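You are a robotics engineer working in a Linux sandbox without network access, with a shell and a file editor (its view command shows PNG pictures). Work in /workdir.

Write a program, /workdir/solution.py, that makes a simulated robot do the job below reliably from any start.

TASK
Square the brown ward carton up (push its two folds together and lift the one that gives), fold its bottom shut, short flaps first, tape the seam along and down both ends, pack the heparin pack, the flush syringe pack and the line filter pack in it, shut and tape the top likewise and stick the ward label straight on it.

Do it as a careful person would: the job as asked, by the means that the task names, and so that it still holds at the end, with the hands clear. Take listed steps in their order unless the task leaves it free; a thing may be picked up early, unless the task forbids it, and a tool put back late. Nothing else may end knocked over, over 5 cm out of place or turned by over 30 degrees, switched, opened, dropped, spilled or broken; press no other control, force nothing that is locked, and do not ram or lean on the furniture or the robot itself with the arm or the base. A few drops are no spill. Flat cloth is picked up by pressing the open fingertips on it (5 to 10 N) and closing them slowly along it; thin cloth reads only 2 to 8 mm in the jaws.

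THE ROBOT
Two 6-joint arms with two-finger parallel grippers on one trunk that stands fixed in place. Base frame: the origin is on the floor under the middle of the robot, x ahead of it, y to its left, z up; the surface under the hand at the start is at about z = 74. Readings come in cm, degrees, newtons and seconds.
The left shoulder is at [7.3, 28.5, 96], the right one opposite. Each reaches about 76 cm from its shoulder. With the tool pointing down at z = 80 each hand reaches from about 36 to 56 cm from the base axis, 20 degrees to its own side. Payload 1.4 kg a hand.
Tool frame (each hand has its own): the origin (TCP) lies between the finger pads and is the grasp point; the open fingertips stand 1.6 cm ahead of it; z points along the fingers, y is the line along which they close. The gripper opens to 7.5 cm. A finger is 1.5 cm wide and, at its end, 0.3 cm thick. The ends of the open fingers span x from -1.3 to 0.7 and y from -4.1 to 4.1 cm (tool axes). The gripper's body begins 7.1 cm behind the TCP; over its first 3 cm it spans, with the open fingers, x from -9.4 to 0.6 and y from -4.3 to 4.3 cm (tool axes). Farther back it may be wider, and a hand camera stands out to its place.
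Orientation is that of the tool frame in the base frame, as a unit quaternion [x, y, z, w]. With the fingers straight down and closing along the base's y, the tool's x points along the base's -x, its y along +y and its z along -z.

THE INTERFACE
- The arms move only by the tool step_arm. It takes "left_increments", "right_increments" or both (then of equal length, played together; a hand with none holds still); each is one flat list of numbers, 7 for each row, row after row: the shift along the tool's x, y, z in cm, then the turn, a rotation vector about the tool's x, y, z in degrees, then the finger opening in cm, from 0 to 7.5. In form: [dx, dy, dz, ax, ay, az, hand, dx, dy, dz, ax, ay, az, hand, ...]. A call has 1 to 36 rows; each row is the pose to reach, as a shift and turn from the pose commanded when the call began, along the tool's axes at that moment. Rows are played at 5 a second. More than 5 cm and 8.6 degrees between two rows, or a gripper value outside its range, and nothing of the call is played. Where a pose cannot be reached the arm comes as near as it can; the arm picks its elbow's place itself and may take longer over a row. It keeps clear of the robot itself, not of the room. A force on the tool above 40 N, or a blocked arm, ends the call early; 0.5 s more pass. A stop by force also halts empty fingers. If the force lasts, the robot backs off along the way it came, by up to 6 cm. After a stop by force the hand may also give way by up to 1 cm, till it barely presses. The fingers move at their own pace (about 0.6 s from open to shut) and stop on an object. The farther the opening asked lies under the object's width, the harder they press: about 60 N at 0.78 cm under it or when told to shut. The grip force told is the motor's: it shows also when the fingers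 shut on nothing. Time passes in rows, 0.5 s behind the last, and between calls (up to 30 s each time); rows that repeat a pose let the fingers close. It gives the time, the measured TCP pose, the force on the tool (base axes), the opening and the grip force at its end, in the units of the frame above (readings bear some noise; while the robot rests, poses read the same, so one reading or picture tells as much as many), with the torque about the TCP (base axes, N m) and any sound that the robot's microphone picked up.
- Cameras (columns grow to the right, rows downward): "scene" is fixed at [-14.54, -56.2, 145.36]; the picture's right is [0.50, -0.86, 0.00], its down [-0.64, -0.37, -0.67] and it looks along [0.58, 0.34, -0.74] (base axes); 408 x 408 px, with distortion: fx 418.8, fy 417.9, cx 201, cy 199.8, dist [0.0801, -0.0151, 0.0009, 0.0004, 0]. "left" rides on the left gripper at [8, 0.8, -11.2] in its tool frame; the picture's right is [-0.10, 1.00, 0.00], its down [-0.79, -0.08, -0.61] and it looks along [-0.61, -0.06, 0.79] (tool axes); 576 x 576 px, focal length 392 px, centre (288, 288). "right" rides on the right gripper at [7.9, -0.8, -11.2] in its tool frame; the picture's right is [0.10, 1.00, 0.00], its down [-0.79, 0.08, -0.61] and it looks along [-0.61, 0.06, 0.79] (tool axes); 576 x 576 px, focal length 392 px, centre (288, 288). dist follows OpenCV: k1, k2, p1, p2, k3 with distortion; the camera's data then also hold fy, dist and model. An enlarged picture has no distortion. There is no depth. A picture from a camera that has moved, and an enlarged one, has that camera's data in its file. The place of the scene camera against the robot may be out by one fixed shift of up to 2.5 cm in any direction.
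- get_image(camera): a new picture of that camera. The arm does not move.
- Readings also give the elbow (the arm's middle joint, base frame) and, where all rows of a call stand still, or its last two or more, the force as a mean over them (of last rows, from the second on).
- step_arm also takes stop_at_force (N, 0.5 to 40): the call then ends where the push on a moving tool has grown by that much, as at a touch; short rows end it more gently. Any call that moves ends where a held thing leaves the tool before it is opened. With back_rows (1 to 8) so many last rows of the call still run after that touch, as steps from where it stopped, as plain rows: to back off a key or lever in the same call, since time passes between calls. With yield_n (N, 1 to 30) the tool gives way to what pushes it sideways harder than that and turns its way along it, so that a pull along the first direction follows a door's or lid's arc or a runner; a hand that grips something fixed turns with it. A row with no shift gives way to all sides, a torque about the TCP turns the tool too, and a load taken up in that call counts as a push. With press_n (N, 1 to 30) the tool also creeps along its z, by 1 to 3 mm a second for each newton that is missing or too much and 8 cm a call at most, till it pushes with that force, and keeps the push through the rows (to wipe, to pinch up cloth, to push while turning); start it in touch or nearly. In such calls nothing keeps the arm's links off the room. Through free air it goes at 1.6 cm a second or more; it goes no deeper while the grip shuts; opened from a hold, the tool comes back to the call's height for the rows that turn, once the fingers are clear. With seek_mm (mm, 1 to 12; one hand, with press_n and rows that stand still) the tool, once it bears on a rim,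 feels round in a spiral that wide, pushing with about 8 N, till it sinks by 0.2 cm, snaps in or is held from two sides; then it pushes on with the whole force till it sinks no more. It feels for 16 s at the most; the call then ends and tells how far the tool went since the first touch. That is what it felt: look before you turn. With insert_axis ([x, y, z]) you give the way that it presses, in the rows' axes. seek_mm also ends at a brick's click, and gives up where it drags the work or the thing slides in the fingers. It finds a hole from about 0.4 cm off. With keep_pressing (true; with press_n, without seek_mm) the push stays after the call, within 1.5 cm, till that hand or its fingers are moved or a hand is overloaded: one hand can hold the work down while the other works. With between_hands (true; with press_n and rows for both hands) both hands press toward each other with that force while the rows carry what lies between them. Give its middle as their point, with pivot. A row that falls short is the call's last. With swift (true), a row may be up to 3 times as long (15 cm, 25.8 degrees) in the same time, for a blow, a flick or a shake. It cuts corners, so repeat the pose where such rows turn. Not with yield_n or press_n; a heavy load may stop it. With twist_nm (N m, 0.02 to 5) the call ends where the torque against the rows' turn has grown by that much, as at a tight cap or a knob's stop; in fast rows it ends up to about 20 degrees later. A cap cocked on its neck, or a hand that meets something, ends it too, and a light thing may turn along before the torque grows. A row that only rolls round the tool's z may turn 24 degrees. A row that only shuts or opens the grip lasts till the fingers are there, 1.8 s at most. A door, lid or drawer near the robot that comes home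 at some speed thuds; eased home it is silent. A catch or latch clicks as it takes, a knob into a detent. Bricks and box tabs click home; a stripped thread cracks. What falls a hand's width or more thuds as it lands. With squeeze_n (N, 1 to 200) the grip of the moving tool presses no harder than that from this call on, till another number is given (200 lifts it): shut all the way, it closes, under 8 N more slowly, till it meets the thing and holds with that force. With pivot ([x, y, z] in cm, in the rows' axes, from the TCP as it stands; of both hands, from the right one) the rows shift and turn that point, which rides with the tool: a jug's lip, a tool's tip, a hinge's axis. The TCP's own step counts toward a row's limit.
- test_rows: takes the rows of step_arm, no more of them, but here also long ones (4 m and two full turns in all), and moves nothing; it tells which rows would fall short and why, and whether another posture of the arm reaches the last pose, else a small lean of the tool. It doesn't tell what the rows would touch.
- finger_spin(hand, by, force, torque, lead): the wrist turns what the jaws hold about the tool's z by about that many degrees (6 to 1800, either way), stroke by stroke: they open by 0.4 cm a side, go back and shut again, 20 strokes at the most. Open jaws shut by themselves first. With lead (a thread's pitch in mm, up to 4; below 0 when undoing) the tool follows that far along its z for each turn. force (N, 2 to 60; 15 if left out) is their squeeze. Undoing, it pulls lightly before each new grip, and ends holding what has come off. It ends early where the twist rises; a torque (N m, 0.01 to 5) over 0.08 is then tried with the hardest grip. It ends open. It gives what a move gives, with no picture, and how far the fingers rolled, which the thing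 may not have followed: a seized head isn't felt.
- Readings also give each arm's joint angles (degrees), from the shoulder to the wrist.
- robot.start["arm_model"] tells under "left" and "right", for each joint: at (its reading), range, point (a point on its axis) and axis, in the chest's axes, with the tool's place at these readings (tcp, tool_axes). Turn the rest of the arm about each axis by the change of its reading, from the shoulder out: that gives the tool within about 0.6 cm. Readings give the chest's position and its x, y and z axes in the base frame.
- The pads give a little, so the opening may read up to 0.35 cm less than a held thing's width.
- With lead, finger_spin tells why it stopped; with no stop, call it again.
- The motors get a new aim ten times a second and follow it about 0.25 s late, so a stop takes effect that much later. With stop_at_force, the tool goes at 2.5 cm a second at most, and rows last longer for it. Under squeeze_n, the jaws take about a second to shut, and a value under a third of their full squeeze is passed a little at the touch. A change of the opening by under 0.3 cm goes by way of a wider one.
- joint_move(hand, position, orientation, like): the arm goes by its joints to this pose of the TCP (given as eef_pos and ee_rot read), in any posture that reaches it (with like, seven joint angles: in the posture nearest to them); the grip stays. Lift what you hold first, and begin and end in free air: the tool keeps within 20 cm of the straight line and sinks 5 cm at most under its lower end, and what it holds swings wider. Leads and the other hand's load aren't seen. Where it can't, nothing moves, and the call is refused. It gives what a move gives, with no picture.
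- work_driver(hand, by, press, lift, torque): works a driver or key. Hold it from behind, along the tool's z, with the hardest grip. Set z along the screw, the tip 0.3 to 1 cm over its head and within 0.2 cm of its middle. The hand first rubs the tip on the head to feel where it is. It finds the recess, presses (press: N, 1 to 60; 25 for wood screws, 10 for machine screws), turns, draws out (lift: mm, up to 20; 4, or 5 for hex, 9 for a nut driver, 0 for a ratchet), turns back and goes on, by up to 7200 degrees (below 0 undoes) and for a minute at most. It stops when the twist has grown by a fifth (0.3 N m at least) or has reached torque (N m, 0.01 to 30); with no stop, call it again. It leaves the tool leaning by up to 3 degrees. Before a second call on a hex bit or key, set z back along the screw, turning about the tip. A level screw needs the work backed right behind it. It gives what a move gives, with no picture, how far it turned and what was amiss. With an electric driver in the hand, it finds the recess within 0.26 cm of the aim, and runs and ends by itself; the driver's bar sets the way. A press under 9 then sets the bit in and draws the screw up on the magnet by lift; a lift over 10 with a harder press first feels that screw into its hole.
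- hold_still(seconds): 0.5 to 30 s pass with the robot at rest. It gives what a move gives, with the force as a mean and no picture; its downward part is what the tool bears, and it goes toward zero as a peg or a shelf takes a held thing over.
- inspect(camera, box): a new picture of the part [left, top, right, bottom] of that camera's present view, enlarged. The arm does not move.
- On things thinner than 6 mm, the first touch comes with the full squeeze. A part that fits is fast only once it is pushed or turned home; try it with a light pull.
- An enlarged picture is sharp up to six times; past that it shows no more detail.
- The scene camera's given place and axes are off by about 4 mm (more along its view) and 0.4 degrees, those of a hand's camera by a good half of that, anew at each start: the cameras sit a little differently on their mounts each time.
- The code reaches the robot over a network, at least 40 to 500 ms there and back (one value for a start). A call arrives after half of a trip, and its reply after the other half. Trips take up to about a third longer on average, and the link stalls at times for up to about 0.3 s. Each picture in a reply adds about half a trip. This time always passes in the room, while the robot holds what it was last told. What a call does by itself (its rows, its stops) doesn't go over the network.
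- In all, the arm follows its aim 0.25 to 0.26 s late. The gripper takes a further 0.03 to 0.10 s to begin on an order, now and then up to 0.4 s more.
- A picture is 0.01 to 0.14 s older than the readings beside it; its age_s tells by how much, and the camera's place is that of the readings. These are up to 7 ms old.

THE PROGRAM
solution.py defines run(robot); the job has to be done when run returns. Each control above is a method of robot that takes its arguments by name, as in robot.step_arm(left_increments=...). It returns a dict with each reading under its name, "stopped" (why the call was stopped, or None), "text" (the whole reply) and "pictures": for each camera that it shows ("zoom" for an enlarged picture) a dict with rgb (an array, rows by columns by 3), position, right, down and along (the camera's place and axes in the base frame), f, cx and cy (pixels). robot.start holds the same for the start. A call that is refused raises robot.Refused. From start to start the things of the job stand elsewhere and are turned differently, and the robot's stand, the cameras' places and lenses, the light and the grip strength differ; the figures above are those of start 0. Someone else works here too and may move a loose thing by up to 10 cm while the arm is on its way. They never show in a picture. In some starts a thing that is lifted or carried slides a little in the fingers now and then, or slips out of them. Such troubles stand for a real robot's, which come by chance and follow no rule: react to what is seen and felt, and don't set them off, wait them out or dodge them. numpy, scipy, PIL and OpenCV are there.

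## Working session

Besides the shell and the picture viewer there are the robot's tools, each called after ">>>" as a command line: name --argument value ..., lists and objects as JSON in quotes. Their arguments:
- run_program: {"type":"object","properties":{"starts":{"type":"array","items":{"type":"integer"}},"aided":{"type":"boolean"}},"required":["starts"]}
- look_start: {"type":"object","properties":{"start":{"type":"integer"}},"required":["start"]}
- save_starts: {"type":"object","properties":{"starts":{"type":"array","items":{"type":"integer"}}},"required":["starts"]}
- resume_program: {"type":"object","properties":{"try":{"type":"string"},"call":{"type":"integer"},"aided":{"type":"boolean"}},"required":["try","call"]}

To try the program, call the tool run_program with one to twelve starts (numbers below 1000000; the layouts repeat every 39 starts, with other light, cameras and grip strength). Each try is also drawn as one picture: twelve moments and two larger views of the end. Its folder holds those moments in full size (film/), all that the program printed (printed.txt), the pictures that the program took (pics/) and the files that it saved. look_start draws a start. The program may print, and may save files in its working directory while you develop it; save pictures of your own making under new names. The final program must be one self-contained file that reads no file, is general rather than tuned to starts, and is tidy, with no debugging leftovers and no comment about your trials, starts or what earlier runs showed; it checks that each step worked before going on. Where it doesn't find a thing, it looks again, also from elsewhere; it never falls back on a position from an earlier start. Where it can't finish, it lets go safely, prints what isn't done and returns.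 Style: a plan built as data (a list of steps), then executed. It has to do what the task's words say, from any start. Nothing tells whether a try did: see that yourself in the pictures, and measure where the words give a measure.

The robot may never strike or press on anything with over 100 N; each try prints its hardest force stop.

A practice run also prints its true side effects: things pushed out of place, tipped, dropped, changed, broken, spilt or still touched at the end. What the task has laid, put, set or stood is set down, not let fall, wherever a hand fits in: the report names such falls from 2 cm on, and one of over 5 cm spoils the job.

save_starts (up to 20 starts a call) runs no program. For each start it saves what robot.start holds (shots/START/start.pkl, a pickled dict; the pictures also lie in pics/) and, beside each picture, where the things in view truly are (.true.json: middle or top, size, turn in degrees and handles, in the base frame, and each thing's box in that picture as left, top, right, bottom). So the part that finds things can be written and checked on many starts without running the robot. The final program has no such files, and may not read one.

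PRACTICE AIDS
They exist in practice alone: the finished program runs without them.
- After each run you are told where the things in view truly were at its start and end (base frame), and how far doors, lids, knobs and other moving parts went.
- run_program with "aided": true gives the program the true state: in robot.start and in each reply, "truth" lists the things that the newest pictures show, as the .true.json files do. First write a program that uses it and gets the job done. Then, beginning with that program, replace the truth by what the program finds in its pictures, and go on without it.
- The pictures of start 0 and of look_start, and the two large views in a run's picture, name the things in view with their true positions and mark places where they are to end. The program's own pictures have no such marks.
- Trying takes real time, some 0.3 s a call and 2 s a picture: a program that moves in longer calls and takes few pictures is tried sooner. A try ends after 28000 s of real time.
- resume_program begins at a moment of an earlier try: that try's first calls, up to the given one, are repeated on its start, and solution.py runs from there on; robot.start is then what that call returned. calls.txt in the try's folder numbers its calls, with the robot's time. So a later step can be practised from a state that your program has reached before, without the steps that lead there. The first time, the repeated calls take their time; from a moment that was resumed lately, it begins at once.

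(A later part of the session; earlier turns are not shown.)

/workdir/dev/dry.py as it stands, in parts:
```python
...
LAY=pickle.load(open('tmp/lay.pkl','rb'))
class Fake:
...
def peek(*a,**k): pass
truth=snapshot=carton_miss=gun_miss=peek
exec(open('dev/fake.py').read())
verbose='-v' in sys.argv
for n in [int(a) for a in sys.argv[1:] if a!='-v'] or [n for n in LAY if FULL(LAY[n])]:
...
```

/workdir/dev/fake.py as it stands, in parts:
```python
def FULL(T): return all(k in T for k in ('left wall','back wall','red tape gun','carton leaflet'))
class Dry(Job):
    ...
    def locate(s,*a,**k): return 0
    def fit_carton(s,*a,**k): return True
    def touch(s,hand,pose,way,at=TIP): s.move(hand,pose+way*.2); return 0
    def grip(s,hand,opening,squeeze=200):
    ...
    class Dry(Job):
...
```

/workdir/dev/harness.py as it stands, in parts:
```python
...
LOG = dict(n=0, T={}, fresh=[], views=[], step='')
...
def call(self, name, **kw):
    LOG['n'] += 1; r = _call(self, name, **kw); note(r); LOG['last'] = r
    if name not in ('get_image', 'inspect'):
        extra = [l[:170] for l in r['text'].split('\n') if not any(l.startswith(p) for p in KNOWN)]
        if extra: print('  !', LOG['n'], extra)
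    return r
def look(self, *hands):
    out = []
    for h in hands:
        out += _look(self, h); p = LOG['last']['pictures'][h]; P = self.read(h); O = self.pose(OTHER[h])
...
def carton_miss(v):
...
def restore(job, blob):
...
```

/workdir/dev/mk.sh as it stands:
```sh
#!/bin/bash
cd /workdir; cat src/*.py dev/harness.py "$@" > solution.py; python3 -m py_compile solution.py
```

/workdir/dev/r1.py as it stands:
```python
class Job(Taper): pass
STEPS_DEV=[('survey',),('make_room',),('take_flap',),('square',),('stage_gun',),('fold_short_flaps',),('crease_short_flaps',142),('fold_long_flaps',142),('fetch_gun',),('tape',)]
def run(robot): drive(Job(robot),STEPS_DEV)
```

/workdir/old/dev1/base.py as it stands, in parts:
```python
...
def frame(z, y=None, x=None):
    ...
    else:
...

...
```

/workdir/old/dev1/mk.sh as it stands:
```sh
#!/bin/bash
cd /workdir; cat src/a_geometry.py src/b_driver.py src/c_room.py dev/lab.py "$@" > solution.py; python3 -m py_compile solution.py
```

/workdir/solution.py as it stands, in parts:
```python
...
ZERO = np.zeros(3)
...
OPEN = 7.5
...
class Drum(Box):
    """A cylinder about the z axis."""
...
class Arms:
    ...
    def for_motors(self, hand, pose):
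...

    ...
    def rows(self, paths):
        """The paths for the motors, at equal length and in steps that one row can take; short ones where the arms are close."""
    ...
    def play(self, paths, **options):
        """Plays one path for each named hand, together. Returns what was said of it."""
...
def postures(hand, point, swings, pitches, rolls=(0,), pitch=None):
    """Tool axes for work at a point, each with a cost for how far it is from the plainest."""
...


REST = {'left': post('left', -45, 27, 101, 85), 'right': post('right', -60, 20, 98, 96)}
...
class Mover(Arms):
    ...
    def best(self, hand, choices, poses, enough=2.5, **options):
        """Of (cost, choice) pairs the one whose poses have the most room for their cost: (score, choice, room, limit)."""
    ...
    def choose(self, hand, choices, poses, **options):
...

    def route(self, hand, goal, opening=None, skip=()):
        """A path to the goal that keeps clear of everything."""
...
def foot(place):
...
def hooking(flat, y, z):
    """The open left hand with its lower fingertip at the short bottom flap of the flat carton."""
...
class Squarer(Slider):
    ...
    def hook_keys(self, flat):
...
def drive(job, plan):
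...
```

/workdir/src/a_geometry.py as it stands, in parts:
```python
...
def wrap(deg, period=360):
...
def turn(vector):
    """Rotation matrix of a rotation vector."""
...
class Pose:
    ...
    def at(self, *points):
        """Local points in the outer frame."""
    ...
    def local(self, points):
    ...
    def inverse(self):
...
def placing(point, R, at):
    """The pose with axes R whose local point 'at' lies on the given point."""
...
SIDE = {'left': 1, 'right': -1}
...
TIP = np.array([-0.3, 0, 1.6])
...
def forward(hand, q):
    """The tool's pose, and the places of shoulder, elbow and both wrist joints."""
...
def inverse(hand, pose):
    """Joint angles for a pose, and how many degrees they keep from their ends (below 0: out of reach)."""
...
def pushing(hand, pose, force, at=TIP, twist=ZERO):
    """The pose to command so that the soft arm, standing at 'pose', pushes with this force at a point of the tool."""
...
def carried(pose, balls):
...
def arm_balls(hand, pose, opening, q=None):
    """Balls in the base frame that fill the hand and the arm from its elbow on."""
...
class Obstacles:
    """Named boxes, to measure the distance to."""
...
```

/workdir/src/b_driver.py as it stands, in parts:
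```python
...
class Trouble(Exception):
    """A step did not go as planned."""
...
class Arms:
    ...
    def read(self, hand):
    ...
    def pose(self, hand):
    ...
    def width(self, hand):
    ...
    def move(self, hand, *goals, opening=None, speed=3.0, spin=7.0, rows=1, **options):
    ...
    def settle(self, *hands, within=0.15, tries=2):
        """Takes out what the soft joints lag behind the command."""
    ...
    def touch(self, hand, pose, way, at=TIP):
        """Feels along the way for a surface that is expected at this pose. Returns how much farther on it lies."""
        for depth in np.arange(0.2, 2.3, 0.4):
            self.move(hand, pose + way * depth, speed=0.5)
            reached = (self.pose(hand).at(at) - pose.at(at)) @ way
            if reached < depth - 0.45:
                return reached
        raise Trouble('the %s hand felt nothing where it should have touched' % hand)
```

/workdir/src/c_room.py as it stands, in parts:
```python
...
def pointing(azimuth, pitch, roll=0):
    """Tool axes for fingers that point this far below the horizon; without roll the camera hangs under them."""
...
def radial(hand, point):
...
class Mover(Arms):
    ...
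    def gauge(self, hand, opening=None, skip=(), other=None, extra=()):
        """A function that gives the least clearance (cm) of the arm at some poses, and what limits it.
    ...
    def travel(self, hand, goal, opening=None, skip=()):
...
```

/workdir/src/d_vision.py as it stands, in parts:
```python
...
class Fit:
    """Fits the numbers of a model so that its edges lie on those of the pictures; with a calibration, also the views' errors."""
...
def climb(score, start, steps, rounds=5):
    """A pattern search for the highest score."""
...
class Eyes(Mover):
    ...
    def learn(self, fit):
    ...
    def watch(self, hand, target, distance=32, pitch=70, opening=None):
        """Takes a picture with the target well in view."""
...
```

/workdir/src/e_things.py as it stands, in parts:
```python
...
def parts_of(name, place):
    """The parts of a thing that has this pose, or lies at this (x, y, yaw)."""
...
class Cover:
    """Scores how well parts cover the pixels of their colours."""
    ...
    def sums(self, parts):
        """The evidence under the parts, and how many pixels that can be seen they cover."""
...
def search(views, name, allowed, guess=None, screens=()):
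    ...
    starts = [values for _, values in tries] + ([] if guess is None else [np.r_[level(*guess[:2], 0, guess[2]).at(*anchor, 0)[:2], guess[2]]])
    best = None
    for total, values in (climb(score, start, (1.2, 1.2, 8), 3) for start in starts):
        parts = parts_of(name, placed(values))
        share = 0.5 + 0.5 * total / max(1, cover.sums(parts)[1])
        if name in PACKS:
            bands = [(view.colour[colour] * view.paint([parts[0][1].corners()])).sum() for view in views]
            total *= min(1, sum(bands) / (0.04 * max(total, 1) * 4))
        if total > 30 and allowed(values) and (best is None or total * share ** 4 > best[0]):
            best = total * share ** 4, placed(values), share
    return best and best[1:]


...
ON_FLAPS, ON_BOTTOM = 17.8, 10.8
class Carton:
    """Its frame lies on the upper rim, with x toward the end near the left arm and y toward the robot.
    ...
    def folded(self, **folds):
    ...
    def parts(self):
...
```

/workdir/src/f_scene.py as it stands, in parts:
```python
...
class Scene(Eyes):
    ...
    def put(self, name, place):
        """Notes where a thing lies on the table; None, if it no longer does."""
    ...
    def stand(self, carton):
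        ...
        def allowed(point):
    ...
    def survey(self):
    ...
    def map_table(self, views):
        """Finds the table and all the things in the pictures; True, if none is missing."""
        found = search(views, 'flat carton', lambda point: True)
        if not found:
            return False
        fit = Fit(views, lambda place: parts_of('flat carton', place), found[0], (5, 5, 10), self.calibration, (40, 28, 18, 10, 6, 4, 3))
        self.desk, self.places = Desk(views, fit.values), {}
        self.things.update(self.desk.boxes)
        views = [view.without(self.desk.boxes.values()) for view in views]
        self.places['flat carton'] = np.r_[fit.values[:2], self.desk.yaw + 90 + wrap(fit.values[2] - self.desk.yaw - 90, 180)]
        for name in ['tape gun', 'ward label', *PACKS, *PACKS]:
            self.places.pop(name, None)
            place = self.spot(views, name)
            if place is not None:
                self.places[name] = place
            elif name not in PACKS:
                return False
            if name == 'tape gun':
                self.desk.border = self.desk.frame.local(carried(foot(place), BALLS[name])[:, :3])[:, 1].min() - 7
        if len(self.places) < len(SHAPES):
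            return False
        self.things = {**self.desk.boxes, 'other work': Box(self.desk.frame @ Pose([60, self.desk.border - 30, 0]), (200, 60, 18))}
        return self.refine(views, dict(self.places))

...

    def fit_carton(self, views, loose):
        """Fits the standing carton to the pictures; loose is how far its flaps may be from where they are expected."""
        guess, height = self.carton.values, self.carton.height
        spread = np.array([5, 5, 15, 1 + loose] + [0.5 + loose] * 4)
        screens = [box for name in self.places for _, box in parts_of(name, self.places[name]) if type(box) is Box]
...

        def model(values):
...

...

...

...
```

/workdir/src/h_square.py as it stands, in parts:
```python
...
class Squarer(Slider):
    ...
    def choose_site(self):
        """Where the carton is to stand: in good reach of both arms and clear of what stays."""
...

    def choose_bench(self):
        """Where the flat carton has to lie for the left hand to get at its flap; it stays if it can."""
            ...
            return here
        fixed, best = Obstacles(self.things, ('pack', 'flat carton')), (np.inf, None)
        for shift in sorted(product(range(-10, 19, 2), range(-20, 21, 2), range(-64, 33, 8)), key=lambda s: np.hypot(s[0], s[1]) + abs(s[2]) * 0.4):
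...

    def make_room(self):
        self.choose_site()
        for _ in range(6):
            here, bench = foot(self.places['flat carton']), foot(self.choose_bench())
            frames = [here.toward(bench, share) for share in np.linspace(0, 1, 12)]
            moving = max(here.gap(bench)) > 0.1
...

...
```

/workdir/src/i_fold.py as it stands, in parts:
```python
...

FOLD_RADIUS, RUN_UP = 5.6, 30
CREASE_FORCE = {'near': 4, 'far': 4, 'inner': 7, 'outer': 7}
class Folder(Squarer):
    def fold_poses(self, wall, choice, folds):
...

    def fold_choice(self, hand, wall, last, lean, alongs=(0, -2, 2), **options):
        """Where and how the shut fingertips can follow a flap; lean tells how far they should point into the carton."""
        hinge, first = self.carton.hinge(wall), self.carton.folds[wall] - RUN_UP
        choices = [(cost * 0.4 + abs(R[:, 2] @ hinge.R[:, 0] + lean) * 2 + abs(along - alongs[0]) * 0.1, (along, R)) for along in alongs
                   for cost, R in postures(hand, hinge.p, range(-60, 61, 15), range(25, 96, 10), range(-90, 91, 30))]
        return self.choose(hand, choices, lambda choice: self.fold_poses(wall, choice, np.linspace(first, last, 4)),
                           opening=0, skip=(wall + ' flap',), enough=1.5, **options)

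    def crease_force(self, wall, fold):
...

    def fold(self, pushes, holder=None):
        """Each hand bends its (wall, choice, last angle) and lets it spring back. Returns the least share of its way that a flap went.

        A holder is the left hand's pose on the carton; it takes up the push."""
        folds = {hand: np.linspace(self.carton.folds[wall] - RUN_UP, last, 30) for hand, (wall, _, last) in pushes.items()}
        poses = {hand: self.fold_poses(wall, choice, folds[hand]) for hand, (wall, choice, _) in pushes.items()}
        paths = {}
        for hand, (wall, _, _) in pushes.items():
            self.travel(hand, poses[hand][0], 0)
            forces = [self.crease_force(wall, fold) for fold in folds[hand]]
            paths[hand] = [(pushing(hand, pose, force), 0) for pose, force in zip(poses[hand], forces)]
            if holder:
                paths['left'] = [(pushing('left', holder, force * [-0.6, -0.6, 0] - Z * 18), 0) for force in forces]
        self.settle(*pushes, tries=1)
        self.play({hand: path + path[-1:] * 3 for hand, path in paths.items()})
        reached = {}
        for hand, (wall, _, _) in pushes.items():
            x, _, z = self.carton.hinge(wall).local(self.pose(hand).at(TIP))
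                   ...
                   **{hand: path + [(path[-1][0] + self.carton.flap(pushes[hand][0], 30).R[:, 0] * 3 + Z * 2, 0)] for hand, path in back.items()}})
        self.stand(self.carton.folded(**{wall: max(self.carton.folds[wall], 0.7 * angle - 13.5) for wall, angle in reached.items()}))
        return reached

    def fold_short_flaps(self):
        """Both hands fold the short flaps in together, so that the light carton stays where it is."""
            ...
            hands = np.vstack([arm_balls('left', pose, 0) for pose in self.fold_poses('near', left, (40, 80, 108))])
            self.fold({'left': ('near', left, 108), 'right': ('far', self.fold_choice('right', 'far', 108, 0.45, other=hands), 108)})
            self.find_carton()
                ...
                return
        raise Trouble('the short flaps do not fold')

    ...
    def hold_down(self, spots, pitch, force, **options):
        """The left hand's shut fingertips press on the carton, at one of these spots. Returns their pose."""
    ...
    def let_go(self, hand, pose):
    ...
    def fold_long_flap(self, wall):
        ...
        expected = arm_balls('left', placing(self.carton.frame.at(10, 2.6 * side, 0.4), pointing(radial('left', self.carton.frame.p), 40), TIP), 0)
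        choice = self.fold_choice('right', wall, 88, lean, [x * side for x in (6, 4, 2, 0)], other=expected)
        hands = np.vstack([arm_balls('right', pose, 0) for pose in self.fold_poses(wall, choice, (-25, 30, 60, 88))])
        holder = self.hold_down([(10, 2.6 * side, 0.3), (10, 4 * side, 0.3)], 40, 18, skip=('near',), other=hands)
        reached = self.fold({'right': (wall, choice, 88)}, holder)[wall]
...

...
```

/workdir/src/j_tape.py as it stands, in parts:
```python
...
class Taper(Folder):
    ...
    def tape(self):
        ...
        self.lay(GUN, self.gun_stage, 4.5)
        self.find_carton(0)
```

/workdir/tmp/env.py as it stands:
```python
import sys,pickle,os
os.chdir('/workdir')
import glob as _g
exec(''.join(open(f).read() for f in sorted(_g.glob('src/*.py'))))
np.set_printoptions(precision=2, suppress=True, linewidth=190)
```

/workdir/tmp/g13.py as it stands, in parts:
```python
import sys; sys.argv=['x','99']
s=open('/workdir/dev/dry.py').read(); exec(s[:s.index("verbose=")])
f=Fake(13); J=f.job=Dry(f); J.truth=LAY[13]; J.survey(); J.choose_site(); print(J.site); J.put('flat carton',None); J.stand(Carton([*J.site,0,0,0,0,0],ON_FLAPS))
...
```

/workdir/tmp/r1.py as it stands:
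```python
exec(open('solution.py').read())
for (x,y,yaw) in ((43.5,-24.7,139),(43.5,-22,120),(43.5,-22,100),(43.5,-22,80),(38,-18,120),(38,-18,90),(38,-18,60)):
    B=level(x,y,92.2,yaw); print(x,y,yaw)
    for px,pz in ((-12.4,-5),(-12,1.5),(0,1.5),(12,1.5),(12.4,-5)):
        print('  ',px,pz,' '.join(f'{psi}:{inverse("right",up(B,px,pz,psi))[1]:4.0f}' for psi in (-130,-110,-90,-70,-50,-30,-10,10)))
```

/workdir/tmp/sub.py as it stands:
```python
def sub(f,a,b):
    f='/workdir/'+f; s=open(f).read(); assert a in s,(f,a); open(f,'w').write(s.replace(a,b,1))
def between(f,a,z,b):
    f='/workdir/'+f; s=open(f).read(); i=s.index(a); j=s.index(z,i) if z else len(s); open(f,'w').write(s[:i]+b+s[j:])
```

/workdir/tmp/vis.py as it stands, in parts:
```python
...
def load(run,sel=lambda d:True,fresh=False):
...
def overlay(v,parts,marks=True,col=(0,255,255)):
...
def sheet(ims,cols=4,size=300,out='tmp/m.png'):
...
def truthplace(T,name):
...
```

```bash
cd /workdir && cat old/dev1/fold3.py | cut -c1-330; cat > tmp/t.py <<'EOF'
exec(open('/workdir/tmp/vis.py').read())
import base64
class R: start=pickle.load(open('shots/22/start.pkl','rb'))
b=Job(R); restore(b,base64.b64encode(open(glob.glob('runs/058_start22/state_*_7.pkl')[0],'rb').read()))
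wall='outer'; side,lean=1,.2
expected = arm_balls('left', placing(b.carton.frame.at(10, 2.6 * side, 0.4), pointing(radial('left', b.carton.frame.p), 40), TIP), 0)
for al in (8,6,4,2,0):
  try:
    c=b.fold_choice('right', wall, 88, lean, [al], other=expected); P=b.fold_poses(wall,c,(0,45,88))
    print(al,b.carton.frame.local(P[0].at(TIP)),b.carton.frame.R.T@c[1][:,2],b.gauge('right',0,(wall+' flap',),expected)(P))
  except Trouble as e: print(al,e)
print(b.fold_choice('right', wall, 88, lean, [6,4,2,0], other=expected)[0])
EOF
python3 tmp/t.py
```

```text
def longs(b,B,top):
    paths={}; oth=np.array([[0,0,0,0.]])
    for h,yaw,al in (('left',-90,5),('right',90,-5)):
        n=-(B@level(0,0,0,yaw)).R[:,0]; ch=[]
        for a in range(-60,76,15):
          for p in range(25,76,10):
            for ro in range(-90,91,30):
                R=pointing(radial(h,B.p)+a,p,ro); ch.append((abs(R[:,2]@n-.45)*2+abs(ro)*.004,(R,a,p,ro)))
        ps=lambda c,phs=(-20,45,top):[placing(arc(B,yaw,7.5,al,5.3,ph),c[0],TIP) for ph in phs]
        c,room,why=b.choose(h,ch,ps,opening=0,skip=('carton',),other=oth,enough=1.5)
        oth=np.vstack([arm_balls(h,p,0) for p in ps(c)[2:]]); paths[h]=ps(c,np.arange(-24,top+1,4))
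    for h in paths: b.travel(h,paths[h][0],0)
    for i,j in ((0,11),(11,14),(14,17),(17,22),(22,40)):
        b.play({h:[(p,0) for p in paths[h][i:j]+[paths[h][:j][-1]]*2] for h in paths}); look(b,'right','left'); b.state(j*4-28,b.force('left'),b.force('right'))
    b.play({h:[(p,0) for p in paths[h][:j][::-3]] for h in paths}); look(b); b.state('off')
    Traceback (most recent call last):
  File "/workdir/tmp/t.py", line 4, in <module>
    b=Job(R); restore(b,base64.b64encode(open(glob.glob('runs/058_start22/state_*_7.pkl')[0],'rb').read()))
      ^^^
NameError: name 'Job' is not defined
```

```bash
cd /workdir && cat tmp/env.py; ls -lt --time-style=+%H:%M old/dev1/{f*,t*,twist}.py | awk '{print $6,$7,$5}' | tr '\n' ';'; echo; cat old/dev1/f8.py old/dev1/f7.py | cut -c1-300
```

```text
import sys,pickle,os
os.chdir('/workdir')
import glob as _g
exec(''.join(open(f).read() for f in sorted(_g.glob('src/*.py'))))
np.set_printoptions(precision=2, suppress=True, linewidth=190)
20:49 old/dev1/flip.py 2769;20:49 old/dev1/t4.py 1166;20:49 old/dev1/t3.py 1125;20:49 old/dev1/t2.py 1326;20:49 old/dev1/f8.py 293;20:49 old/dev1/t1.py 765;20:49 old/dev1/f7.py 404;20:49 old/dev1/f6.py 151;20:49 old/dev1/twist.py 1757;20:49 old/dev1/twist.py 1757;20:49 old/dev1/f5.py 1448;20:49 old/dev1/fold2.py 997;20:49 old/dev1/fold3.py 1021;20:49 old/dev1/f3.py 1345;20:49 old/dev1/f2.py 1698;20:49 old/dev1/f4.py 1579;20:49 old/dev1/f1.py 2578;20:49 old/dev1/fold.py 1444;
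def trial(b):
    b.opening['left']=2
    look(b); B=boxframe(b); b.things={**others(b),**carton_things(B,80,30)}
    twist(b,B,-1,83); B=boxframe(b); twist(b,B,1,83); B=boxframe(b); shut(b,B)
    B=boxframe(b); print(B.p,B.yaw); b.things={**others(b),**carton_things(B,90,90)}
    fetch(b,B)
def trial(b):
    b.opening['left']=0; b.opening['right']=0
    b.play({h:b.line(h,b.command[h]@Pose(-Z*3)) for h in SIDE})
    look(b); B=boxframe(b); b.things={**others(b),**carton_things(B,80)}
    b.travel('right',eye_pose(b,'right',B.p,36,(60,75,90),(30,40)))
    twist(b,B,-1); B=boxframe(b); twist(b,B,1); B=boxframe(b); shut(b,B)
    b.move('left',b.command['left']+Z*8); look(b); b.state('off')
```

```bash
cd /workdir && cat old/dev1/twist.py | cut -c1-300; sed -i 's#^exec(open(./workdir/tmp/vis.py.).read())#exec(open("/workdir/tmp/vis.py").read()); exec(open("/workdir/solution.py").read())#' tmp/t.py; python3 tmp/t.py
```

```text
def flapframe(B,side,ph):
    """x along the hinge toward the near end, z toward the tip"""
    return B@Pose([0,7.5*side,.4],turn(X*ph*side))
def wrench(h,pose,F,M):
    q=inverse(h,pose)[0]; t=jacobian(h,q).T@np.r_[np.asarray(F)*.573,np.asarray(M)]
    return forward(h,q+np.degrees(t/STIFFNESS))[0]
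def twist(b,B,side,top=72,press=9):
    G=Pose([9.3,0,5.8],pointing(180,15)); P=lambda ph:flapframe(B,side,ph)@G
    now=b.T[('front' if side>0 else 'back')+' bottom flap'].get('now',0)
    b.travel('left',P(now)@Pose(-Z*6),3,skip=('carton',)); b.settle('left',P(now)@Pose(-Z*6),.15,1); b.move('left',b.command['left']@Pose(Z*6),speed=1.5)
    print(b.grip('left',0))
    def cmd(ph):
        arm=(P(ph).p-flapframe(B,side,0).p)@B.R[:,1]*-side
        return wrench('left',P(ph),-Z*press,B.R[:,0]*side*max(0,min(.45,(ph-now)*.012)-press*arm*.01))
    for i,j in ((now,top),):
        b.play({'left':[(cmd(ph),0) for ph in np.arange(i,j+1,4)]}); look(b,'scene','right'); b.state(j,b.force('left'),b.reading['left_ft_torque'])
    b.play({'left':[(cmd(top).toward(P(42),k/8),0) for k in range(1,9)]}); b.grip('left',2); b.move('left',b.command['left']+B.R[:,0]*7); look(b); b.state('off')
def shut(b,B,press=20):
    R=pointing(B.yaw+180,45)
    def hold(ph,r=5.6): return pushing('left',placing(B.at(6.5,0,.4+r*cos(ph)+.3*sin(ph)),R,TIP),-Z*press*np.clip((ph-35)/35,0,1)),min(7.5,2*(7.5-r*sin(ph)+.3*cos(ph)))
    b.travel('left',hold(30)[0]+Z*2,7.5,skip=('carton',)); b.move('left',hold(30)[0])
    b.play({'left':[hold(ph) for ph in range(30,71,4)]}); look(b,'scene','left'); b.state('half',b.force('left'))
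    b.play({'left':[hold(ph) for ph in range(74,91,4)]}); look(b,'scene','left'); b.state('shut',b.force('left'),B.local(b.pose('left').at(TIP)))
8 [ 7.78 -7.9   6.  ] [ 0.35 -0.45 -0.82] (np.float64(0.2365148358281653), 'arm')
6 [ 5.78 -7.9   6.  ] [ 0.26 -0.34 -0.91] (np.float64(0.6366080468394633), 'carton near flap')
4 [ 3.78 -7.9   6.  ] [ 0.03 -0.26 -0.97] (np.float64(0.6437869912738725), 'carton near flap')
2 [ 1.78 -7.9   6.  ] [ 0.16 -0.39 -0.91] (np.float64(1.6752522598263198), 'carton near flap')
0 [-0.22 -7.9   6.  ] [-0.03 -0.26 -0.97] (np.float64(1.597476426432666), 'arm')
0
```

```bash
cd /workdir && cat > tmp/tw.py <<'EOF'
import sys
src=open('/workdir/dev/dry.py').read().split("verbose='-v'")[0]; exec(src)
for n in [n for n in LAY if FULL(LAY[n])]:
    f=Fake(n); b=f.job=Dry(f); b.truth=LAY[n]
    with contextlib.redirect_stdout(io.StringIO()):
        b.survey(); b.choose_site()
    b.put('flat carton',None); out=[]
    for H in (ON_FLAPS,ON_BOTTOM):
      b.stand(Carton([*b.site,0,78,0,78,0],H))
      for wall in ('outer','inner'):
        res=[]
        for pitch in (5,15,25,35):
          for flip in (0,180):
            s=1 if wall=='inner' else -1
            P=lambda ph:b.carton.frame@Pose([0,7.5*s,.4],turn(X*ph*s))@Pose([9.3,0,5.8],pointing(180,pitch,flip))
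            r=b.gauge('left',2,('pack','arm',wall,'near flap'))([P(0)@Pose(Z*-6),P(0),P(45),P(83)]); res.append((round(r[0],1),pitch,flip,r[1][:12]))
        out.append(max(res))
    print(n,b.site,*[f'{a} {p} {fl} {w};' for a,p,fl,w in out])
EOF
python3 tmp/tw.py
```

```text
2 [ 41. -24. 124.] -0.2 15 0 carton near ; -0.2 15 0 carton near ; -1.3 5 0 crossbar; -0.5 25 0 carton near ;
4 [ 38.  -16.5 124. ] -0.2 15 0 carton near ; -0.2 15 0 carton near ; -2.3 35 0 crossbar; -0.5 25 0 carton near ;
7 [ 41. -24. 124.] -0.2 15 0 carton near ; -0.2 15 0 carton near ; -1.3 5 0 crossbar; -0.5 25 0 carton near ;
8 [ 39.5 -19.5 124. ] -0.2 15 0 carton near ; -0.2 15 0 carton near ; -1.9 35 0 crossbar; -0.5 25 0 carton near ;
11 [ 41. -24. 124.] -0.2 15 0 carton near ; -0.2 15 0 carton near ; -1.3 5 0 crossbar; -0.5 25 0 carton near ;
13 [ 36.5 -15.  124. ] -0.2 15 0 carton near ; -0.2 15 0 carton near ; -2.3 35 0 crossbar; -0.8 25 0 reach;
18 [ 41. -24. 124.] -0.2 15 0 carton near ; -0.2 15 0 carton near ; -1.3 5 0 crossbar; -0.5 25 0 carton near ;
23 [ 39.5 -21.  124. ] -0.2 15 0 carton near ; -0.2 15 0 carton near ; -1.9 35 0 crossbar; -0.5 25 0 carton near ;
24 [ 41. -24. 124.] -0.2 15 0 carton near ; -0.2 15 0 carton near ; -1.3 5 0 crossbar; -0.5 25 0 carton near ;
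26 [ 41. -24. 124.] -0.2 15 0 carton near ; -0.2 15 0 carton near ; -1.3 5 0 crossbar; -0.5 25 0 carton near ;
27 [ 41.  -25.5 124. ] -0.2 15 0 carton near ; -0.2 15 0 carton near ; -1.2 5 0 crossbar; -0.5 25 0 carton near ;
28 [ 39.5 -21.  124. ] -0.2 15 0 carton near ; -0.2 15 0 carton near ; -1.9 35 0 crossbar; -0.5 25 0 carton near ;
29 [ 41. -24. 124.] -0.2 15 0 carton near ; -0.2 15 0 carton near ; -1.3 5 0 crossbar; -0.5 25 0 carton near ;
30 [ 39.5 -18.  124. ] -0.2 15 0 carton near ; -0.2 15 0 carton near ; -1.9 35 0 crossbar; -0.5 25 0 carton near ;
33 [ 39.5 -18.  124. ] -0.2 15 0 carton near ; -0.2 15 0 carton near ; -1.9 35 0 crossbar; -0.5 25 0 carton near ;
34 [ 41. -24. 124.] -0.2 15 0 carton near ; -0.2 15 0 carton near ; -1.3 5 0 crossbar; -0.5 25 0 carton near ;
35 [ 38. -21. 124.] -0.2 15 0 carton near ; -0.2 15 0 carton near ; -2.3 35 0 crossbar; -0.5 25 0 carton near ;
36 [ 41. -24. 124.] -0.2 15 0 carton near ; -0.2 15 0 carton near ; -1.3 5 0 crossbar; -0.5 25 0 carton near ;
```

```bash
cd /workdir && cat > tmp/t.py <<'EOF'
exec(open('/workdir/tmp/vis.py').read())
V=load('runs/058_start7',lambda d:d['step']=='make_room'); ims=[]
for k,v in enumerate(V):
    p=v.rec['job'][0]['flat carton']; print(k,v.rec['n'],v.hand,p.round(1),truthplace(v.T,'flat carton').round(1),[f for f in v.rec['fresh'] if 'wall' in f])
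    if k>=4: ims.append(overlay(v,parts_of('flat carton',p),False))
sheet(ims[:8],4,320)
EOF
python3 tmp/t.py
```

```text
0 20 left [ 25.5 -36.5  49.8] [ 25.2 -37.   48.3] ['back wall', 'left wall']
1 27 left [ 25.2 -36.9  47.9] [ 25.2 -37.   48.3] ['back wall', 'left wall']
2 31 right [ 25.2 -36.8  46.9] [ 25.2 -37.   48.3] ['left wall', 'back wall']
3 39 right [ 25.2 -36.8  46.9] [ 24.7 -38.1  38.9] ['left wall', 'back wall']
4 42 right [ 25.2 -36.8  46.9] [ 24.7 -38.1  38.9] ['left wall', 'back wall']
5 44 right [ 25.  -29.5 129.4] [ 24.7 -38.1  38.9] ['left wall', 'back wall']
6 46 right [ 24.6 -37.6  39.6] [ 24.7 -38.1  38.9] ['left wall', 'back wall']
7 56 right [ 34.6 -37.6  38.1] [ 34.  -38.8  39.1] ['left wall', 'back wall']
```

View /workdir/tmp/m.png

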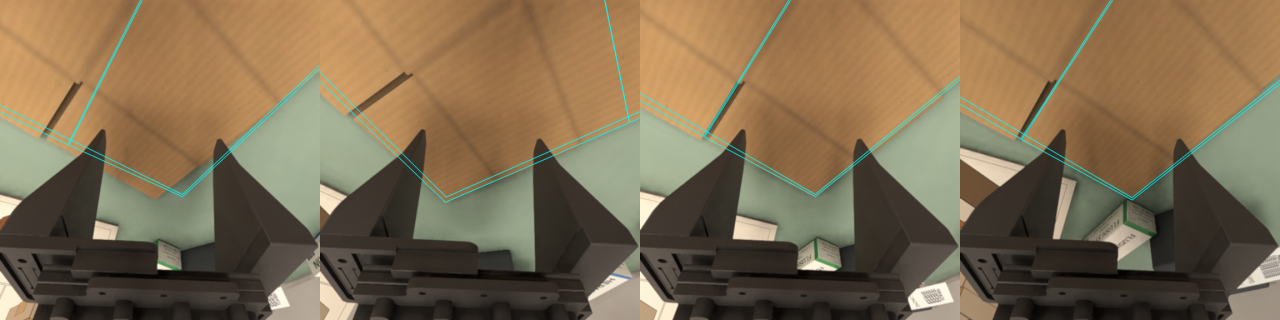

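```bash
cd /workdir && cat > tmp/t.py <<'EOF'
exec(open('/workdir/tmp/vis.py').read()); exec(open("/workdir/solution.py").read())
D=pickle.load(open('runs/058_start17/views.pkl','rb')); d=D[-1]; print(d['n'],d['step'],d['cal'][0][[0,1,2,3,4,5,15,16,17,18,19,20]])
class R: start=pickle.load(open('shots/17/start.pkl','rb'))
b=Job(R); restore(b,base64.b64encode(open(glob.glob('runs/058_start17/state_*_2.pkl')[0],'rb').read()))
b.calibration.offset=d['cal'][0]
flat=foot(b.places['flat carton']); b.command['left']=hooking(flat,16,7); b.opening['left']=OPEN; b.command['right']=REST['right']
ways = postures('right', flat.p, range(-45, 46, 15), (50, 60, 70, 80), pitch=80) + postures('right', flat.p, (0,), (90,), range(-90, 91, 30))
choices = [(cost + abs(x - 7) * 0.1 + abs(y + 2) * 0.1, placing(flat.at(x, y, 0.9), R, TIP)) for x in (7, 3, -1) for y in (-2, -5) for cost, R in ways]
hands = np.vstack([arm_balls('left', pose, OPEN) for pose in b.hook_keys(flat)])
sc,pin,room,why=b.best('right', choices, lambda pose: [pose + Z * 0.5, pose + Z * 4], opening=OPEN, skip=('flat carton', 'table'), other=hands, enough=1.6)
print(flat.local(pin.at(TIP)),pin.R[:,2],room,why)
path=b.route('right',pin+Z*4,OPEN); rows=b.rows({'right':path})['right']; L=arm_balls('left',b.for_motors('left',b.command['left']),OPEN)
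print(len(path),len(rows))
for k,(p,o) in enumerate(rows):
    A=arm_balls('right',p,OPEN); G=cdist(A[:,:3],L[:,:3])-A[:,None,3]-L[None,:,3]; i,j=np.unravel_index(G.argmin(),G.shape)
    if G.min()<6: print(k+1,round(G.min(),1),i,j,A[i].round(),L[j].round())
EOF
python3 tmp/t.py
```

```text
53 take_flap [-1.18  0.06 -0.34  0.81 -1.5   0.25  0.4   0.23 -0.6  -2.08 -1.15  1.7 ]
[ 3.  -5.   0.9] [ 0.  0. -1.] 1.3443683679308893 arm
19 28
```

View /workdir/runs/058_start17/film.png

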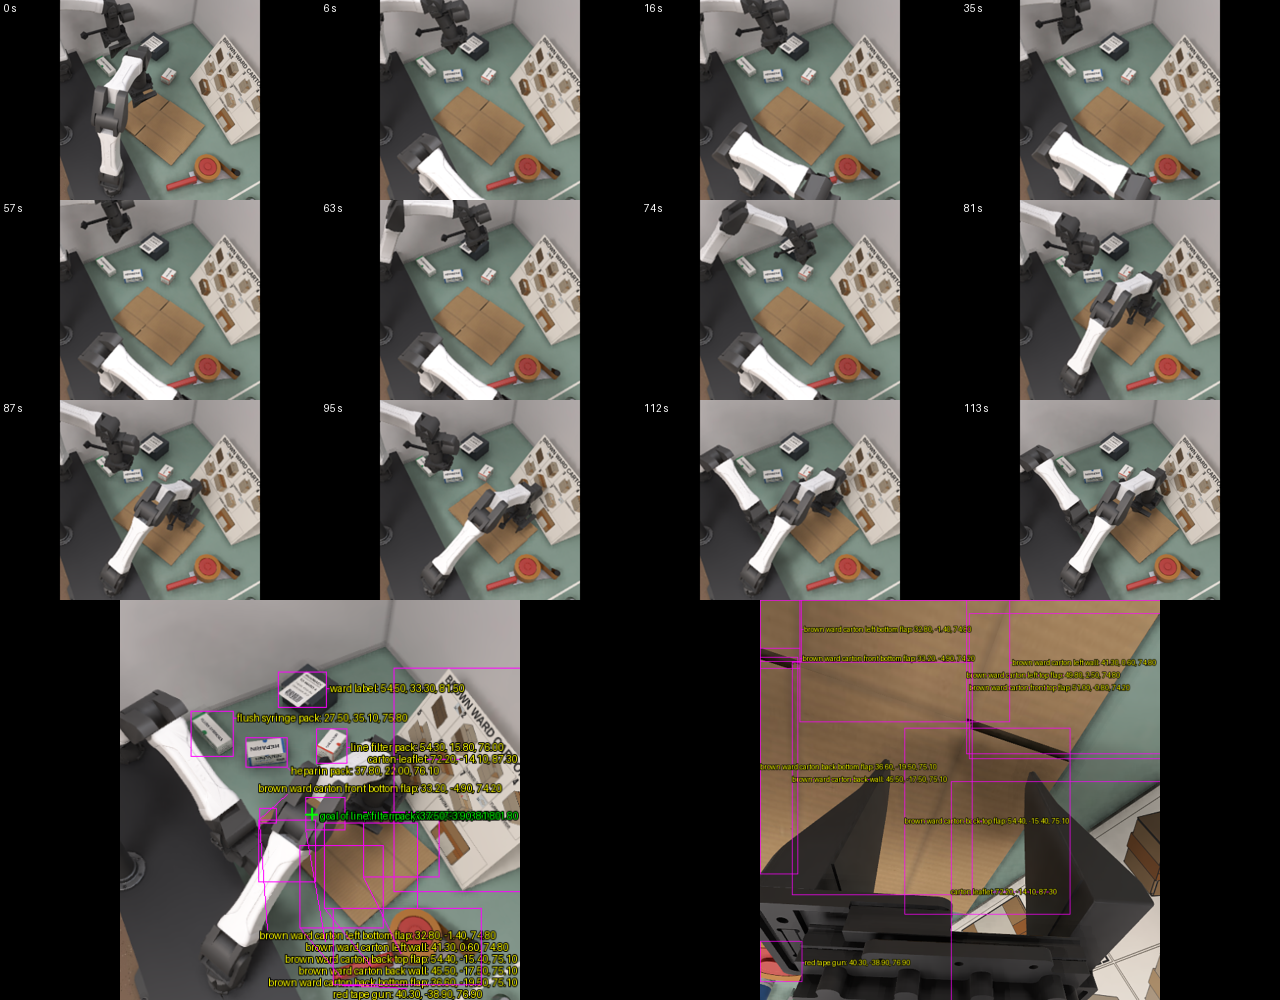

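```bash
cd /workdir && cat > tmp/e1.py <<'EOF'
from sub import *
f='src/a_geometry.py'
between(f,'    """Balls in the base frame that fill the hand and the arm from','    return np.vstack([carried(pose, hand_balls',
'''    """Balls in the base frame that fill the hand and the arm."""
    root, elbow, pitch, yaw = forward(hand, inverse(hand, pose)[0] if q is None else q)[1]
    links = [(*yaw, 3.9), (*pitch, 4)] + [(*(pitch + (elbow - pitch) * share), 3.5) for share in (0.25, 0.5, 0.75, 1)]
    links += [(*(root + (elbow - root) * share), 3.5) for share in (0.55, 0.78)]
''')
EOF
PYTHONPATH=tmp python3 tmp/e1.py; dev/mk.sh dev/r1.py; python3 tmp/t.py
```

```text
53 take_flap [-1.18  0.06 -0.34  0.81 -1.5   0.25  0.4   0.23 -0.6  -2.08 -1.15  1.7 ]
[ 3.  -5.   0.9] [ 0.  0. -1.] 1.2893416323596725 arm
19 28
28 4.8 40 34 [ 24. -22. 107.   4.] [ 17. -12. 104.   4.]
```

```bash
cd /workdir && cat > tmp/e1.py <<'EOF'
from sub import *
sub('src/a_geometry.py',"(*(root + (elbow - root) * share), 3.5)","(*(root + (elbow - root) * share), 4.5)")
sub('dev/harness.py',"        if extra: print('  !', LOG['n'], extra)\n","""        if extra: print('  !', LOG['n'], extra)
        if 'other arm' in r['text']:
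            A, L = (arm_balls(h, self.read(h), self.width(h)) for h in ('right', 'left')); G = cdist(A[:, :3], L[:, :3]) - A[:, None, 3] - L[None, :, 3]
            i, j = np.unravel_index(G.argmin(), G.shape); print('  ! gap', round(G.min(), 1), i, j, [r[h + '_joint angles'] for h in ('right', 'left')])
""")
between('src/b_driver.py',"        for depth in np.arange(0.2, 2.3, 0.4):","        raise Trouble('the %s hand felt nothing","""        before = (self.pose(hand).at(at) - pose.at(at)) @ way
        for depth in np.arange(0.2, 2.7, 0.4):
            self.move(hand, pose + way * depth, speed=0.5)
            reached = (self.pose(hand).at(at) - pose.at(at)) @ way
            print('   touch', round(depth, 1), round(reached, 2), end='')  #dev
            if reached < depth - 0.45 and reached < before + 0.15:
                return reached
            before = reached
""")
f='src/e_things.py'
sub(f,"        if total > 30 and allowed(values) and (best is None","        askew = name == 'flat carton' and guess is not None and abs(wrap(values[2] - guess[2], 180)) > 50\n        if total > 30 and allowed(values) and not askew and (best is None")
f='src/h_square.py'
between(f,"    def choose_bench(self):","        fixed, best = Obstacles(self.things, ('pack', 'flat carton')), (np.inf","""    def choose_bench(self, chosen):
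        \"\"\"Where the flat carton has to lie for the left hand to get at its flap: where it is, else as chosen before, else anew.\"\"\"
        here = self.places['flat carton']
        gauge = self.gauge('left', OPEN, ('pack', 'flat carton', 'table', 'arm'))
        if gauge(self.hook_keys(foot(here)))[0] > 0.9:
            return here
        if chosen is not None and np.hypot(*(chosen - here)[:2]) > 3:
            return chosen
""")
sub(f,"""        for _ in range(6):
            here, bench = foot(self.places['flat carton']), foot(self.choose_bench())
""","""        chosen = None
        for _ in range(7):
            chosen = self.choose_bench(chosen)
            here, bench = foot(self.places['flat carton']), foot(chosen)
""")
f='src/f_scene.py'
between(f,"    def fit_carton(self","",'''    def fit_carton(self, views, carton, loose):
        """Fits a standing carton to the pictures; loose is how far its flaps may be from where they are expected."""
        guess, spread = carton.values, np.array([5, 5, 15, 1 + loose] + [0.5 + loose] * 4)
        screens = [box for name in self.places for _, box in parts_of(name, self.places[name]) if type(box) is Box]
        cover = Cover(views, ['card'], screens=screens)

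        def model(values):
            return Carton(values, carton.height).parts()

        def covered(values):
            return cover.sums(model(values))[0] - 40 * (((values - guess) / spread) ** 2).sum()

        starts = guess + np.outer((0, -15, 15), np.eye(8)[2])
        _, values = max((climb(covered, start, (3, 3, 10, 0, 0, 0, 0, 0), 2) for start in starts), key=lambda pair: pair[0])
        fit = Fit(views, model, guess, spread, self.calibration, screens=screens, start=climb(covered, values, spread / 3, 2)[1])
        print('   carton', fit.values.round(1), fit.count, round(fit.match, 2), carton_miss(fit.values))  #dev
        return fit

    def find_carton(self, *others, loose=4):
        """Looks at the standing carton with both hands, and from other places if that is not enough.

        Others are further shapes that it may have, if a flap did not go as it should."""
        views = []
        for distance, pitch in ((44, 55), (36, 75), (52, 35)):
            for hand in SIDE:
                views += self.watch(hand, self.carton.frame.at(0, 0, -1), distance, pitch)
            fits = []
            for carton in (self.carton, *others):
                if not fits or fits[0][0].match < 0.9:
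                    fits.append((self.fit_carton(views[-4:], carton, loose), carton.height))
            fit, height = max(fits, key=lambda pair: pair[0].match)
            if fit.count > 50 and fit.match > 0.72 and max(fit.doubt[:3] / (1, 1, 2.5)) < 1:
                self.learn(fit)
                return self.stand(Carton(fit.values, height))
        raise Trouble('the carton is not standing where it was')
''')
sub('src/j_tape.py',"self.find_carton(0)","self.find_carton(loose=0)")
f='src/i_fold.py'
sub(f,"    def fold_choice(self, hand, wall, last, lean, alongs=(0, -2, 2), **options):","    def fold_choice(self, hand, wall, last, lean, alongs=(0, -2, 2), skip=(), **options):")
sub(f,"abs(along - alongs[0]) * 0.1","abs(along - alongs[0]) * 0.25")
sub(f,"skip=(wall + ' flap',), enough=1.5","skip=(wall + ' flap', *skip), enough=1.5")
between(f,"    def fold(self, pushes","        self.settle(*pushes",'''    def fold(self, pushes, holder=None):
        """Each hand bends its (wall, choice, last angle) and lets it spring back. Returns the angles that the fingertips reached.

        A holder is the left hand's pose on the carton; the push is aimed at it, so that the carton does not turn."""
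        folds = {hand: np.linspace(self.carton.folds[wall] - RUN_UP, last, 30) for hand, (wall, _, last) in pushes.items()}
        poses = {hand: self.fold_poses(wall, choice, folds[hand]) for hand, (wall, choice, _) in pushes.items()}
        paths = {}
        for hand, (wall, _, _) in pushes.items():
            self.travel(hand, poses[hand][0], 0)
            forces = [self.crease_force(wall, fold) for fold in folds[hand]]
            if holder:
                hinge = self.carton.hinge(wall)
                x, y, _ = hinge.local(holder.at(TIP)) - hinge.local(poses[hand][0].at(TIP)) * Y
                forces = [force + hinge.R[:, 1] * (force @ hinge.R[:, 0]) * y / x for force in forces]
                paths['left'] = [(pushing('left', holder, force * [-0.8, -0.8, 0] - Z * HOLD_FORCE), 0) for force in forces]
            paths[hand] = [(pushing(hand, pose, force), 0) for pose, force in zip(poses[hand], forces)]
''')
between(f,"        self.stand(self.carton.folded(**{wall: max(","        return reached",'''        rests = {wall: SPRING_BACK * min(reached[wall], last) for wall, _, last in pushes.values()}
        self.stand(self.carton.folded(**{wall: max(self.carton.folds[wall], rest) for wall, rest in rests.items()}))
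''')
sub(f,"FOLD_RADIUS, RUN_UP = 5.6, 30","FOLD_RADIUS, RUN_UP, SPRING_BACK, HOLD_FORCE = 5.6, 30, 0.55, 18")
between(f,"            self.fold({'left': ('near', left, 108)","        raise Trouble('the short flaps",'''            before = self.carton
            self.fold({'left': ('near', left, 108), 'right': ('far', self.fold_choice('right', 'far', 108, 0.45, other=hands), 108)})
            self.find_carton(before, *[self.carton.folded(**{wall: before.folds[wall]}) for wall in ('near', 'far')])
            if min(self.carton.folds['near'], self.carton.folds['far']) > 40:
                return
''')
sub(f,"[x * side for x in (6, 4, 2, 0)], other=expected)","[x * side for x in (6.5, 5, 3.5)], ('near flap', 'far flap'), other=expected)")
between(f,"        holder = self.hold_down([(10, 2.6","        return reached\n\n    def fold_long_flaps",'''        holder, before = self.hold_down([(10, 2.6 * side, 0.3), (10, 4 * side, 0.3)], 40, HOLD_FORCE, skip=('near',), other=hands), self.carton
        print('   along', choice[0], self.carton.frame.R.T @ choice[1][:, 2])  #dev
        reached = self.fold({'right': (wall, choice, 88)}, holder)[wall]
        self.let_go('left', holder)
        self.find_carton(before)
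''')
sub('dev/fake.py',"    def fit_carton(s,*a,**k): return True\n","    def find_carton(s,*a,**k):\n        for h in SIDE: s.watch(h,s.carton.frame.at(0,0,-1),44,55)\n")
EOF
PYTHONPATH=tmp python3 tmp/e1.py; dev/mk.sh dev/r1.py; SHOW=along python3 dev/dry.py 7 4 23 13 2>&1 | cut -c1-400
```

```text
7 [ 41. -24. 124.] 130 14s 3 along 5 [ 0.27 -0.33 -0.91]|along -6.5 [ 0.   -0.57 -0.82] tape:1781 r arm -1.6
4 [ 38.  -16.5 124. ] 136 15s 2 along 6.5 [ 0.44 -0.37 -0.82]|along -6.5 [ 0.02 -0.57 -0.82] take:1612 r crossbar -1.7|turn_gun:1657 r crossbar -1.7|fold:1509 l crossbar -0.2|fold:1516 l crossbar -0.2
23 [ 39.5 -21.  124. ] 133 13s 2 along 5 [ 0.29 -0.3  -0.91]|along -6.5 [ 0.07 -0.57 -0.82] roll:24 r arm -0.3|tape:1781 r arm -1.1
13 [ 36.5 -15.  124. ] 52 31s 3 TROUBLE 52 stage_gun there is no place to lay the tape gun ready ['stage_gun:1682'] 
```

```bash
cd /workdir && cat > src/k_turn.py <<'EOF'


# ---------------------------------------------------------------- carrying the carton between both hands

SECTION = np.array([(0, y, z) for y in (-7.7, 7.7) for z in (5.6, -12.8)])
CLAMP_FORCE, CLAMP_OPENING = 7, {'left': 5, 'right': 0}


def axle(place, roll, lift=0):
    """A level frame in the middle of the carton, when that is rolled by this angle from standing on its flaps."""
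    return foot(place) + Z * (lift - (SECTION @ turn(X * roll).T)[:, 2].min())


def on_end(hand, frame, R, roll, out):
    """A hand at its end wall. The left one turns the carton with two fingertips; the right one is only a pivot."""
    if hand == 'left':
        return frame @ placing(X * (11.2 + out), turn(X * roll) @ R, np.array([-1, 0, 1.6]))
    return frame @ placing(X * -(11.2 + out), R, TIP)


class Carrier(Taper):
    def carry(self, start, goal, first, last):
        """Clamps the carton by its end walls and carries it from start to goal, while rolling it from the first to the last angle."""
        shares = np.linspace(0, 1, 31 if first != last else 16)
        keys = [(axle(start + (goal - start) * share, first + (last - first) * share, np.interp(share, (0, 0.14, 0.86, 1), (0, 1.5, 1.5, 0))),
                 (last - first) * (share - 0.5)) for share in shares]
        ways = {'left': [(abs(pitch - 33) * 0.03 + abs(roll) * 0.01, turn(X * roll) @ pointing(180, pitch))
                         for pitch in (25, 33, 41) for roll in range(-45, 46, 15)],
                'right': [((1 - pointing(azimuth, pitch)[0, 2]) * 3 + abs(roll) * 0.003, pointing(azimuth, pitch, roll))
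                          for azimuth in range(-72, 1, 6) for pitch in range(10, 61, 10) for roll in range(-100, 101, 20)]}

        def poses(hand, R, keys, out):
            return [on_end(hand, frame, R, roll, out) for frame, roll in keys]

        chosen = {}
        for hand in SIDE:
            sweep = {'sweep': Drum(keys[len(keys) // 2][0] @ Pose(ZERO, turn(Y * 90)), (30, 30, 16 if any(goal != start) else 20))}
            chosen[hand] = self.choose(hand, ways[hand], lambda R: poses(hand, R, keys[::len(keys) // 2], 0) + poses(hand, R, keys[::len(keys) - 1], 3),
                                       opening=CLAMP_OPENING[hand], skip=('carton', 'arm'), extra=sweep, enough=1.2)
            print('   clamp', hand, chosen[hand][:, 2], chosen[hand][:, 0])  #dev
        for hand in SIDE:
            self.travel(hand, *poses(hand, chosen[hand], keys[:1], 3), CLAMP_OPENING[hand])
        self.settle(*SIDE, tries=1)
        closing = [(2, 0), (1, 0), (0, 0), (0, 0.25), (0, 0.5), (0, 0.75), (0, 1)]
        script = [(keys[0], *step) for step in closing] + [(key, 0, 1) for key in keys] + [(keys[-1], *step) for step in closing[::-1] + [(3, 0)]]
        self.play({hand: [(pushing(hand, *poses(hand, chosen[hand], [key], out), key[0].R[:, 0] * -SIDE[hand] * CLAMP_FORCE * share), CLAMP_OPENING[hand])
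                          for key, out, share in script] for hand in SIDE})
        peek(self, 'carried')  #dev

    def straighten(self):
        """Brings the carton back to its site, if it has strayed."""
        for _ in range(3):
            here, roll = self.carton.values[:3], 180 * (self.carton.height == ON_BOTTOM)
            if np.hypot(*(here - self.site)[:2]) < 2.5 and abs(here[2] - self.site[2]) < 4.5:
                return
            self.carry(here, self.site, roll, roll)
            self.stand(Carton([*self.site, *self.carton.values[3:]], self.carton.height))
            self.find_carton()
        raise Trouble('the carton does not stay at its site')

    def turn_over(self):
        """Two quarter turns stand the carton on its taped bottom."""
        here = self.carton.values[:3]
        self.carry(here, self.site, 0, 90)
        self.stand(None)
        self.things['carton'] = Drum(axle(self.site, 90) @ Pose(ZERO, turn(Y * 90)), (27, 27, 22))
        self.carry(self.site, self.site, 90, 180)
        self.stand(Carton([*self.site, 0, 0, 0, 0, 0], ON_BOTTOM))
        self.find_carton()
EOF
cat > dev/r1.py <<'EOF'
class Job(Carrier): pass
STEPS_DEV=[('survey',),('make_room',),('take_flap',),('square',),('stage_gun',),('fold_short_flaps',),('crease_short_flaps',142),('fold_long_flaps',142),('straighten',),('fetch_gun',),('tape',),('turn_over',)]
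def run(robot): drive(Job(robot),STEPS_DEV)
EOF
dev/mk.sh dev/r1.py; SHOW=clamp python3 dev/dry.py 7 4 27 2>&1 | cut -c1-600;  sed 's/here, self.site, 0, 90/here, self.site, 0, -90/; s/self.site, 90, 180/self.site, -90, -180/' -i solution.py;  SHOW=clamp python3 dev/dry.py 7 4 27 2>&1 | cut -c1-600
```

```text
7 [ 41. -24. 124.] 139 18s 3 clamp left [-0.84  0.   -0.54] [ 0.54 -0.   -0.84]|clamp right [ 0.58 -0.64 -0.5 ] [-0.06  0.58 -0.81]|clamp left [-0.84  0.14 -0.53] [ 0.54  0.22 -0.81]|clamp right [ 0.58 -0.64 -0.5 ] [-0.06  0.58 -0.81] tape:1781 r arm -1.6
4 [ 38.  -16.5 124. ] 145 18s 2 clamp left [-0.75  0.17 -0.63] [ 0.66  0.2  -0.73]|clamp right [ 0.64 -0.58 -0.5 ] [-0.12  0.57 -0.81]|clamp left [-0.84  0.14 -0.53] [ 0.54  0.22 -0.81]|clamp right [ 0.64 -0.58 -0.5 ] [-0.12  0.57 -0.81] take:1612 r crossbar -1.7|turn_gun:1657 r crossbar -1.7|fold:1509 l crossbar -0.2|fold:1516 l crossbar -0.2
27 [ 41.  -25.5 124. ] 132 15s 0 clamp left [-0.84  0.   -0.54] [ 0.54 -0.   -0.84]|clamp right [ 0.51 -0.57 -0.64] [-0.15  0.68 -0.72]|clamp left [-0.84  0.14 -0.53] [ 0.54  0.22 -0.81]|clamp right [ 0.58 -0.64 -0.5 ] [-0.06  0.58 -0.81] fold:1516 r reach -0.6|watch:795 r reach -0.2|tape:1781 r arm -1.5
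7 [ 41. -24. 124.] 139 27s 3 clamp left [-0.84  0.14 -0.53] [ 0.54  0.22 -0.81]|clamp right [ 0.58 -0.64 -0.5 ] [-0.06  0.58 -0.81]|clamp left [-0.84  0.14 -0.53] [ 0.54  0.22 -0.81]|clamp right [ 0.58 -0.64 -0.5 ] [-0.06  0.58 -0.81] tape:1781 r arm -1.6
4 [ 38.  -16.5 124. ] 145 27s 2 clamp left [-0.84  0.14 -0.53] [ 0.54  0.22 -0.81]|clamp right [ 0.64 -0.58 -0.5 ] [-0.12  0.57 -0.81]|clamp left [-0.84  0.14 -0.53] [ 0.54  0.22 -0.81]|clamp right [ 0.64 -0.58 -0.5 ] [-0.12  0.57 -0.81] take:1612 r crossbar -1.7|turn_gun:1657 r crossbar -1.7|fold:1509 l crossbar -0.2|fold:1516 l crossbar -0.2
27 [ 41.  -25.5 124. ] 132 23s 0 clamp left [-0.84  0.14 -0.53] [ 0.54  0.22 -0.81]|clamp right [ 0.51 -0.57 -0.64] [-0.15  0.68 -0.72]|clamp left [-0.84  0.14 -0.53] [ 0.54  0.22 -0.81]|clamp right [ 0.58 -0.64 -0.5 ] [-0.06  0.58 -0.81] fold:1516 r reach -0.6|watch:795 r reach -0.2|tape:1781 r arm -1.5
```

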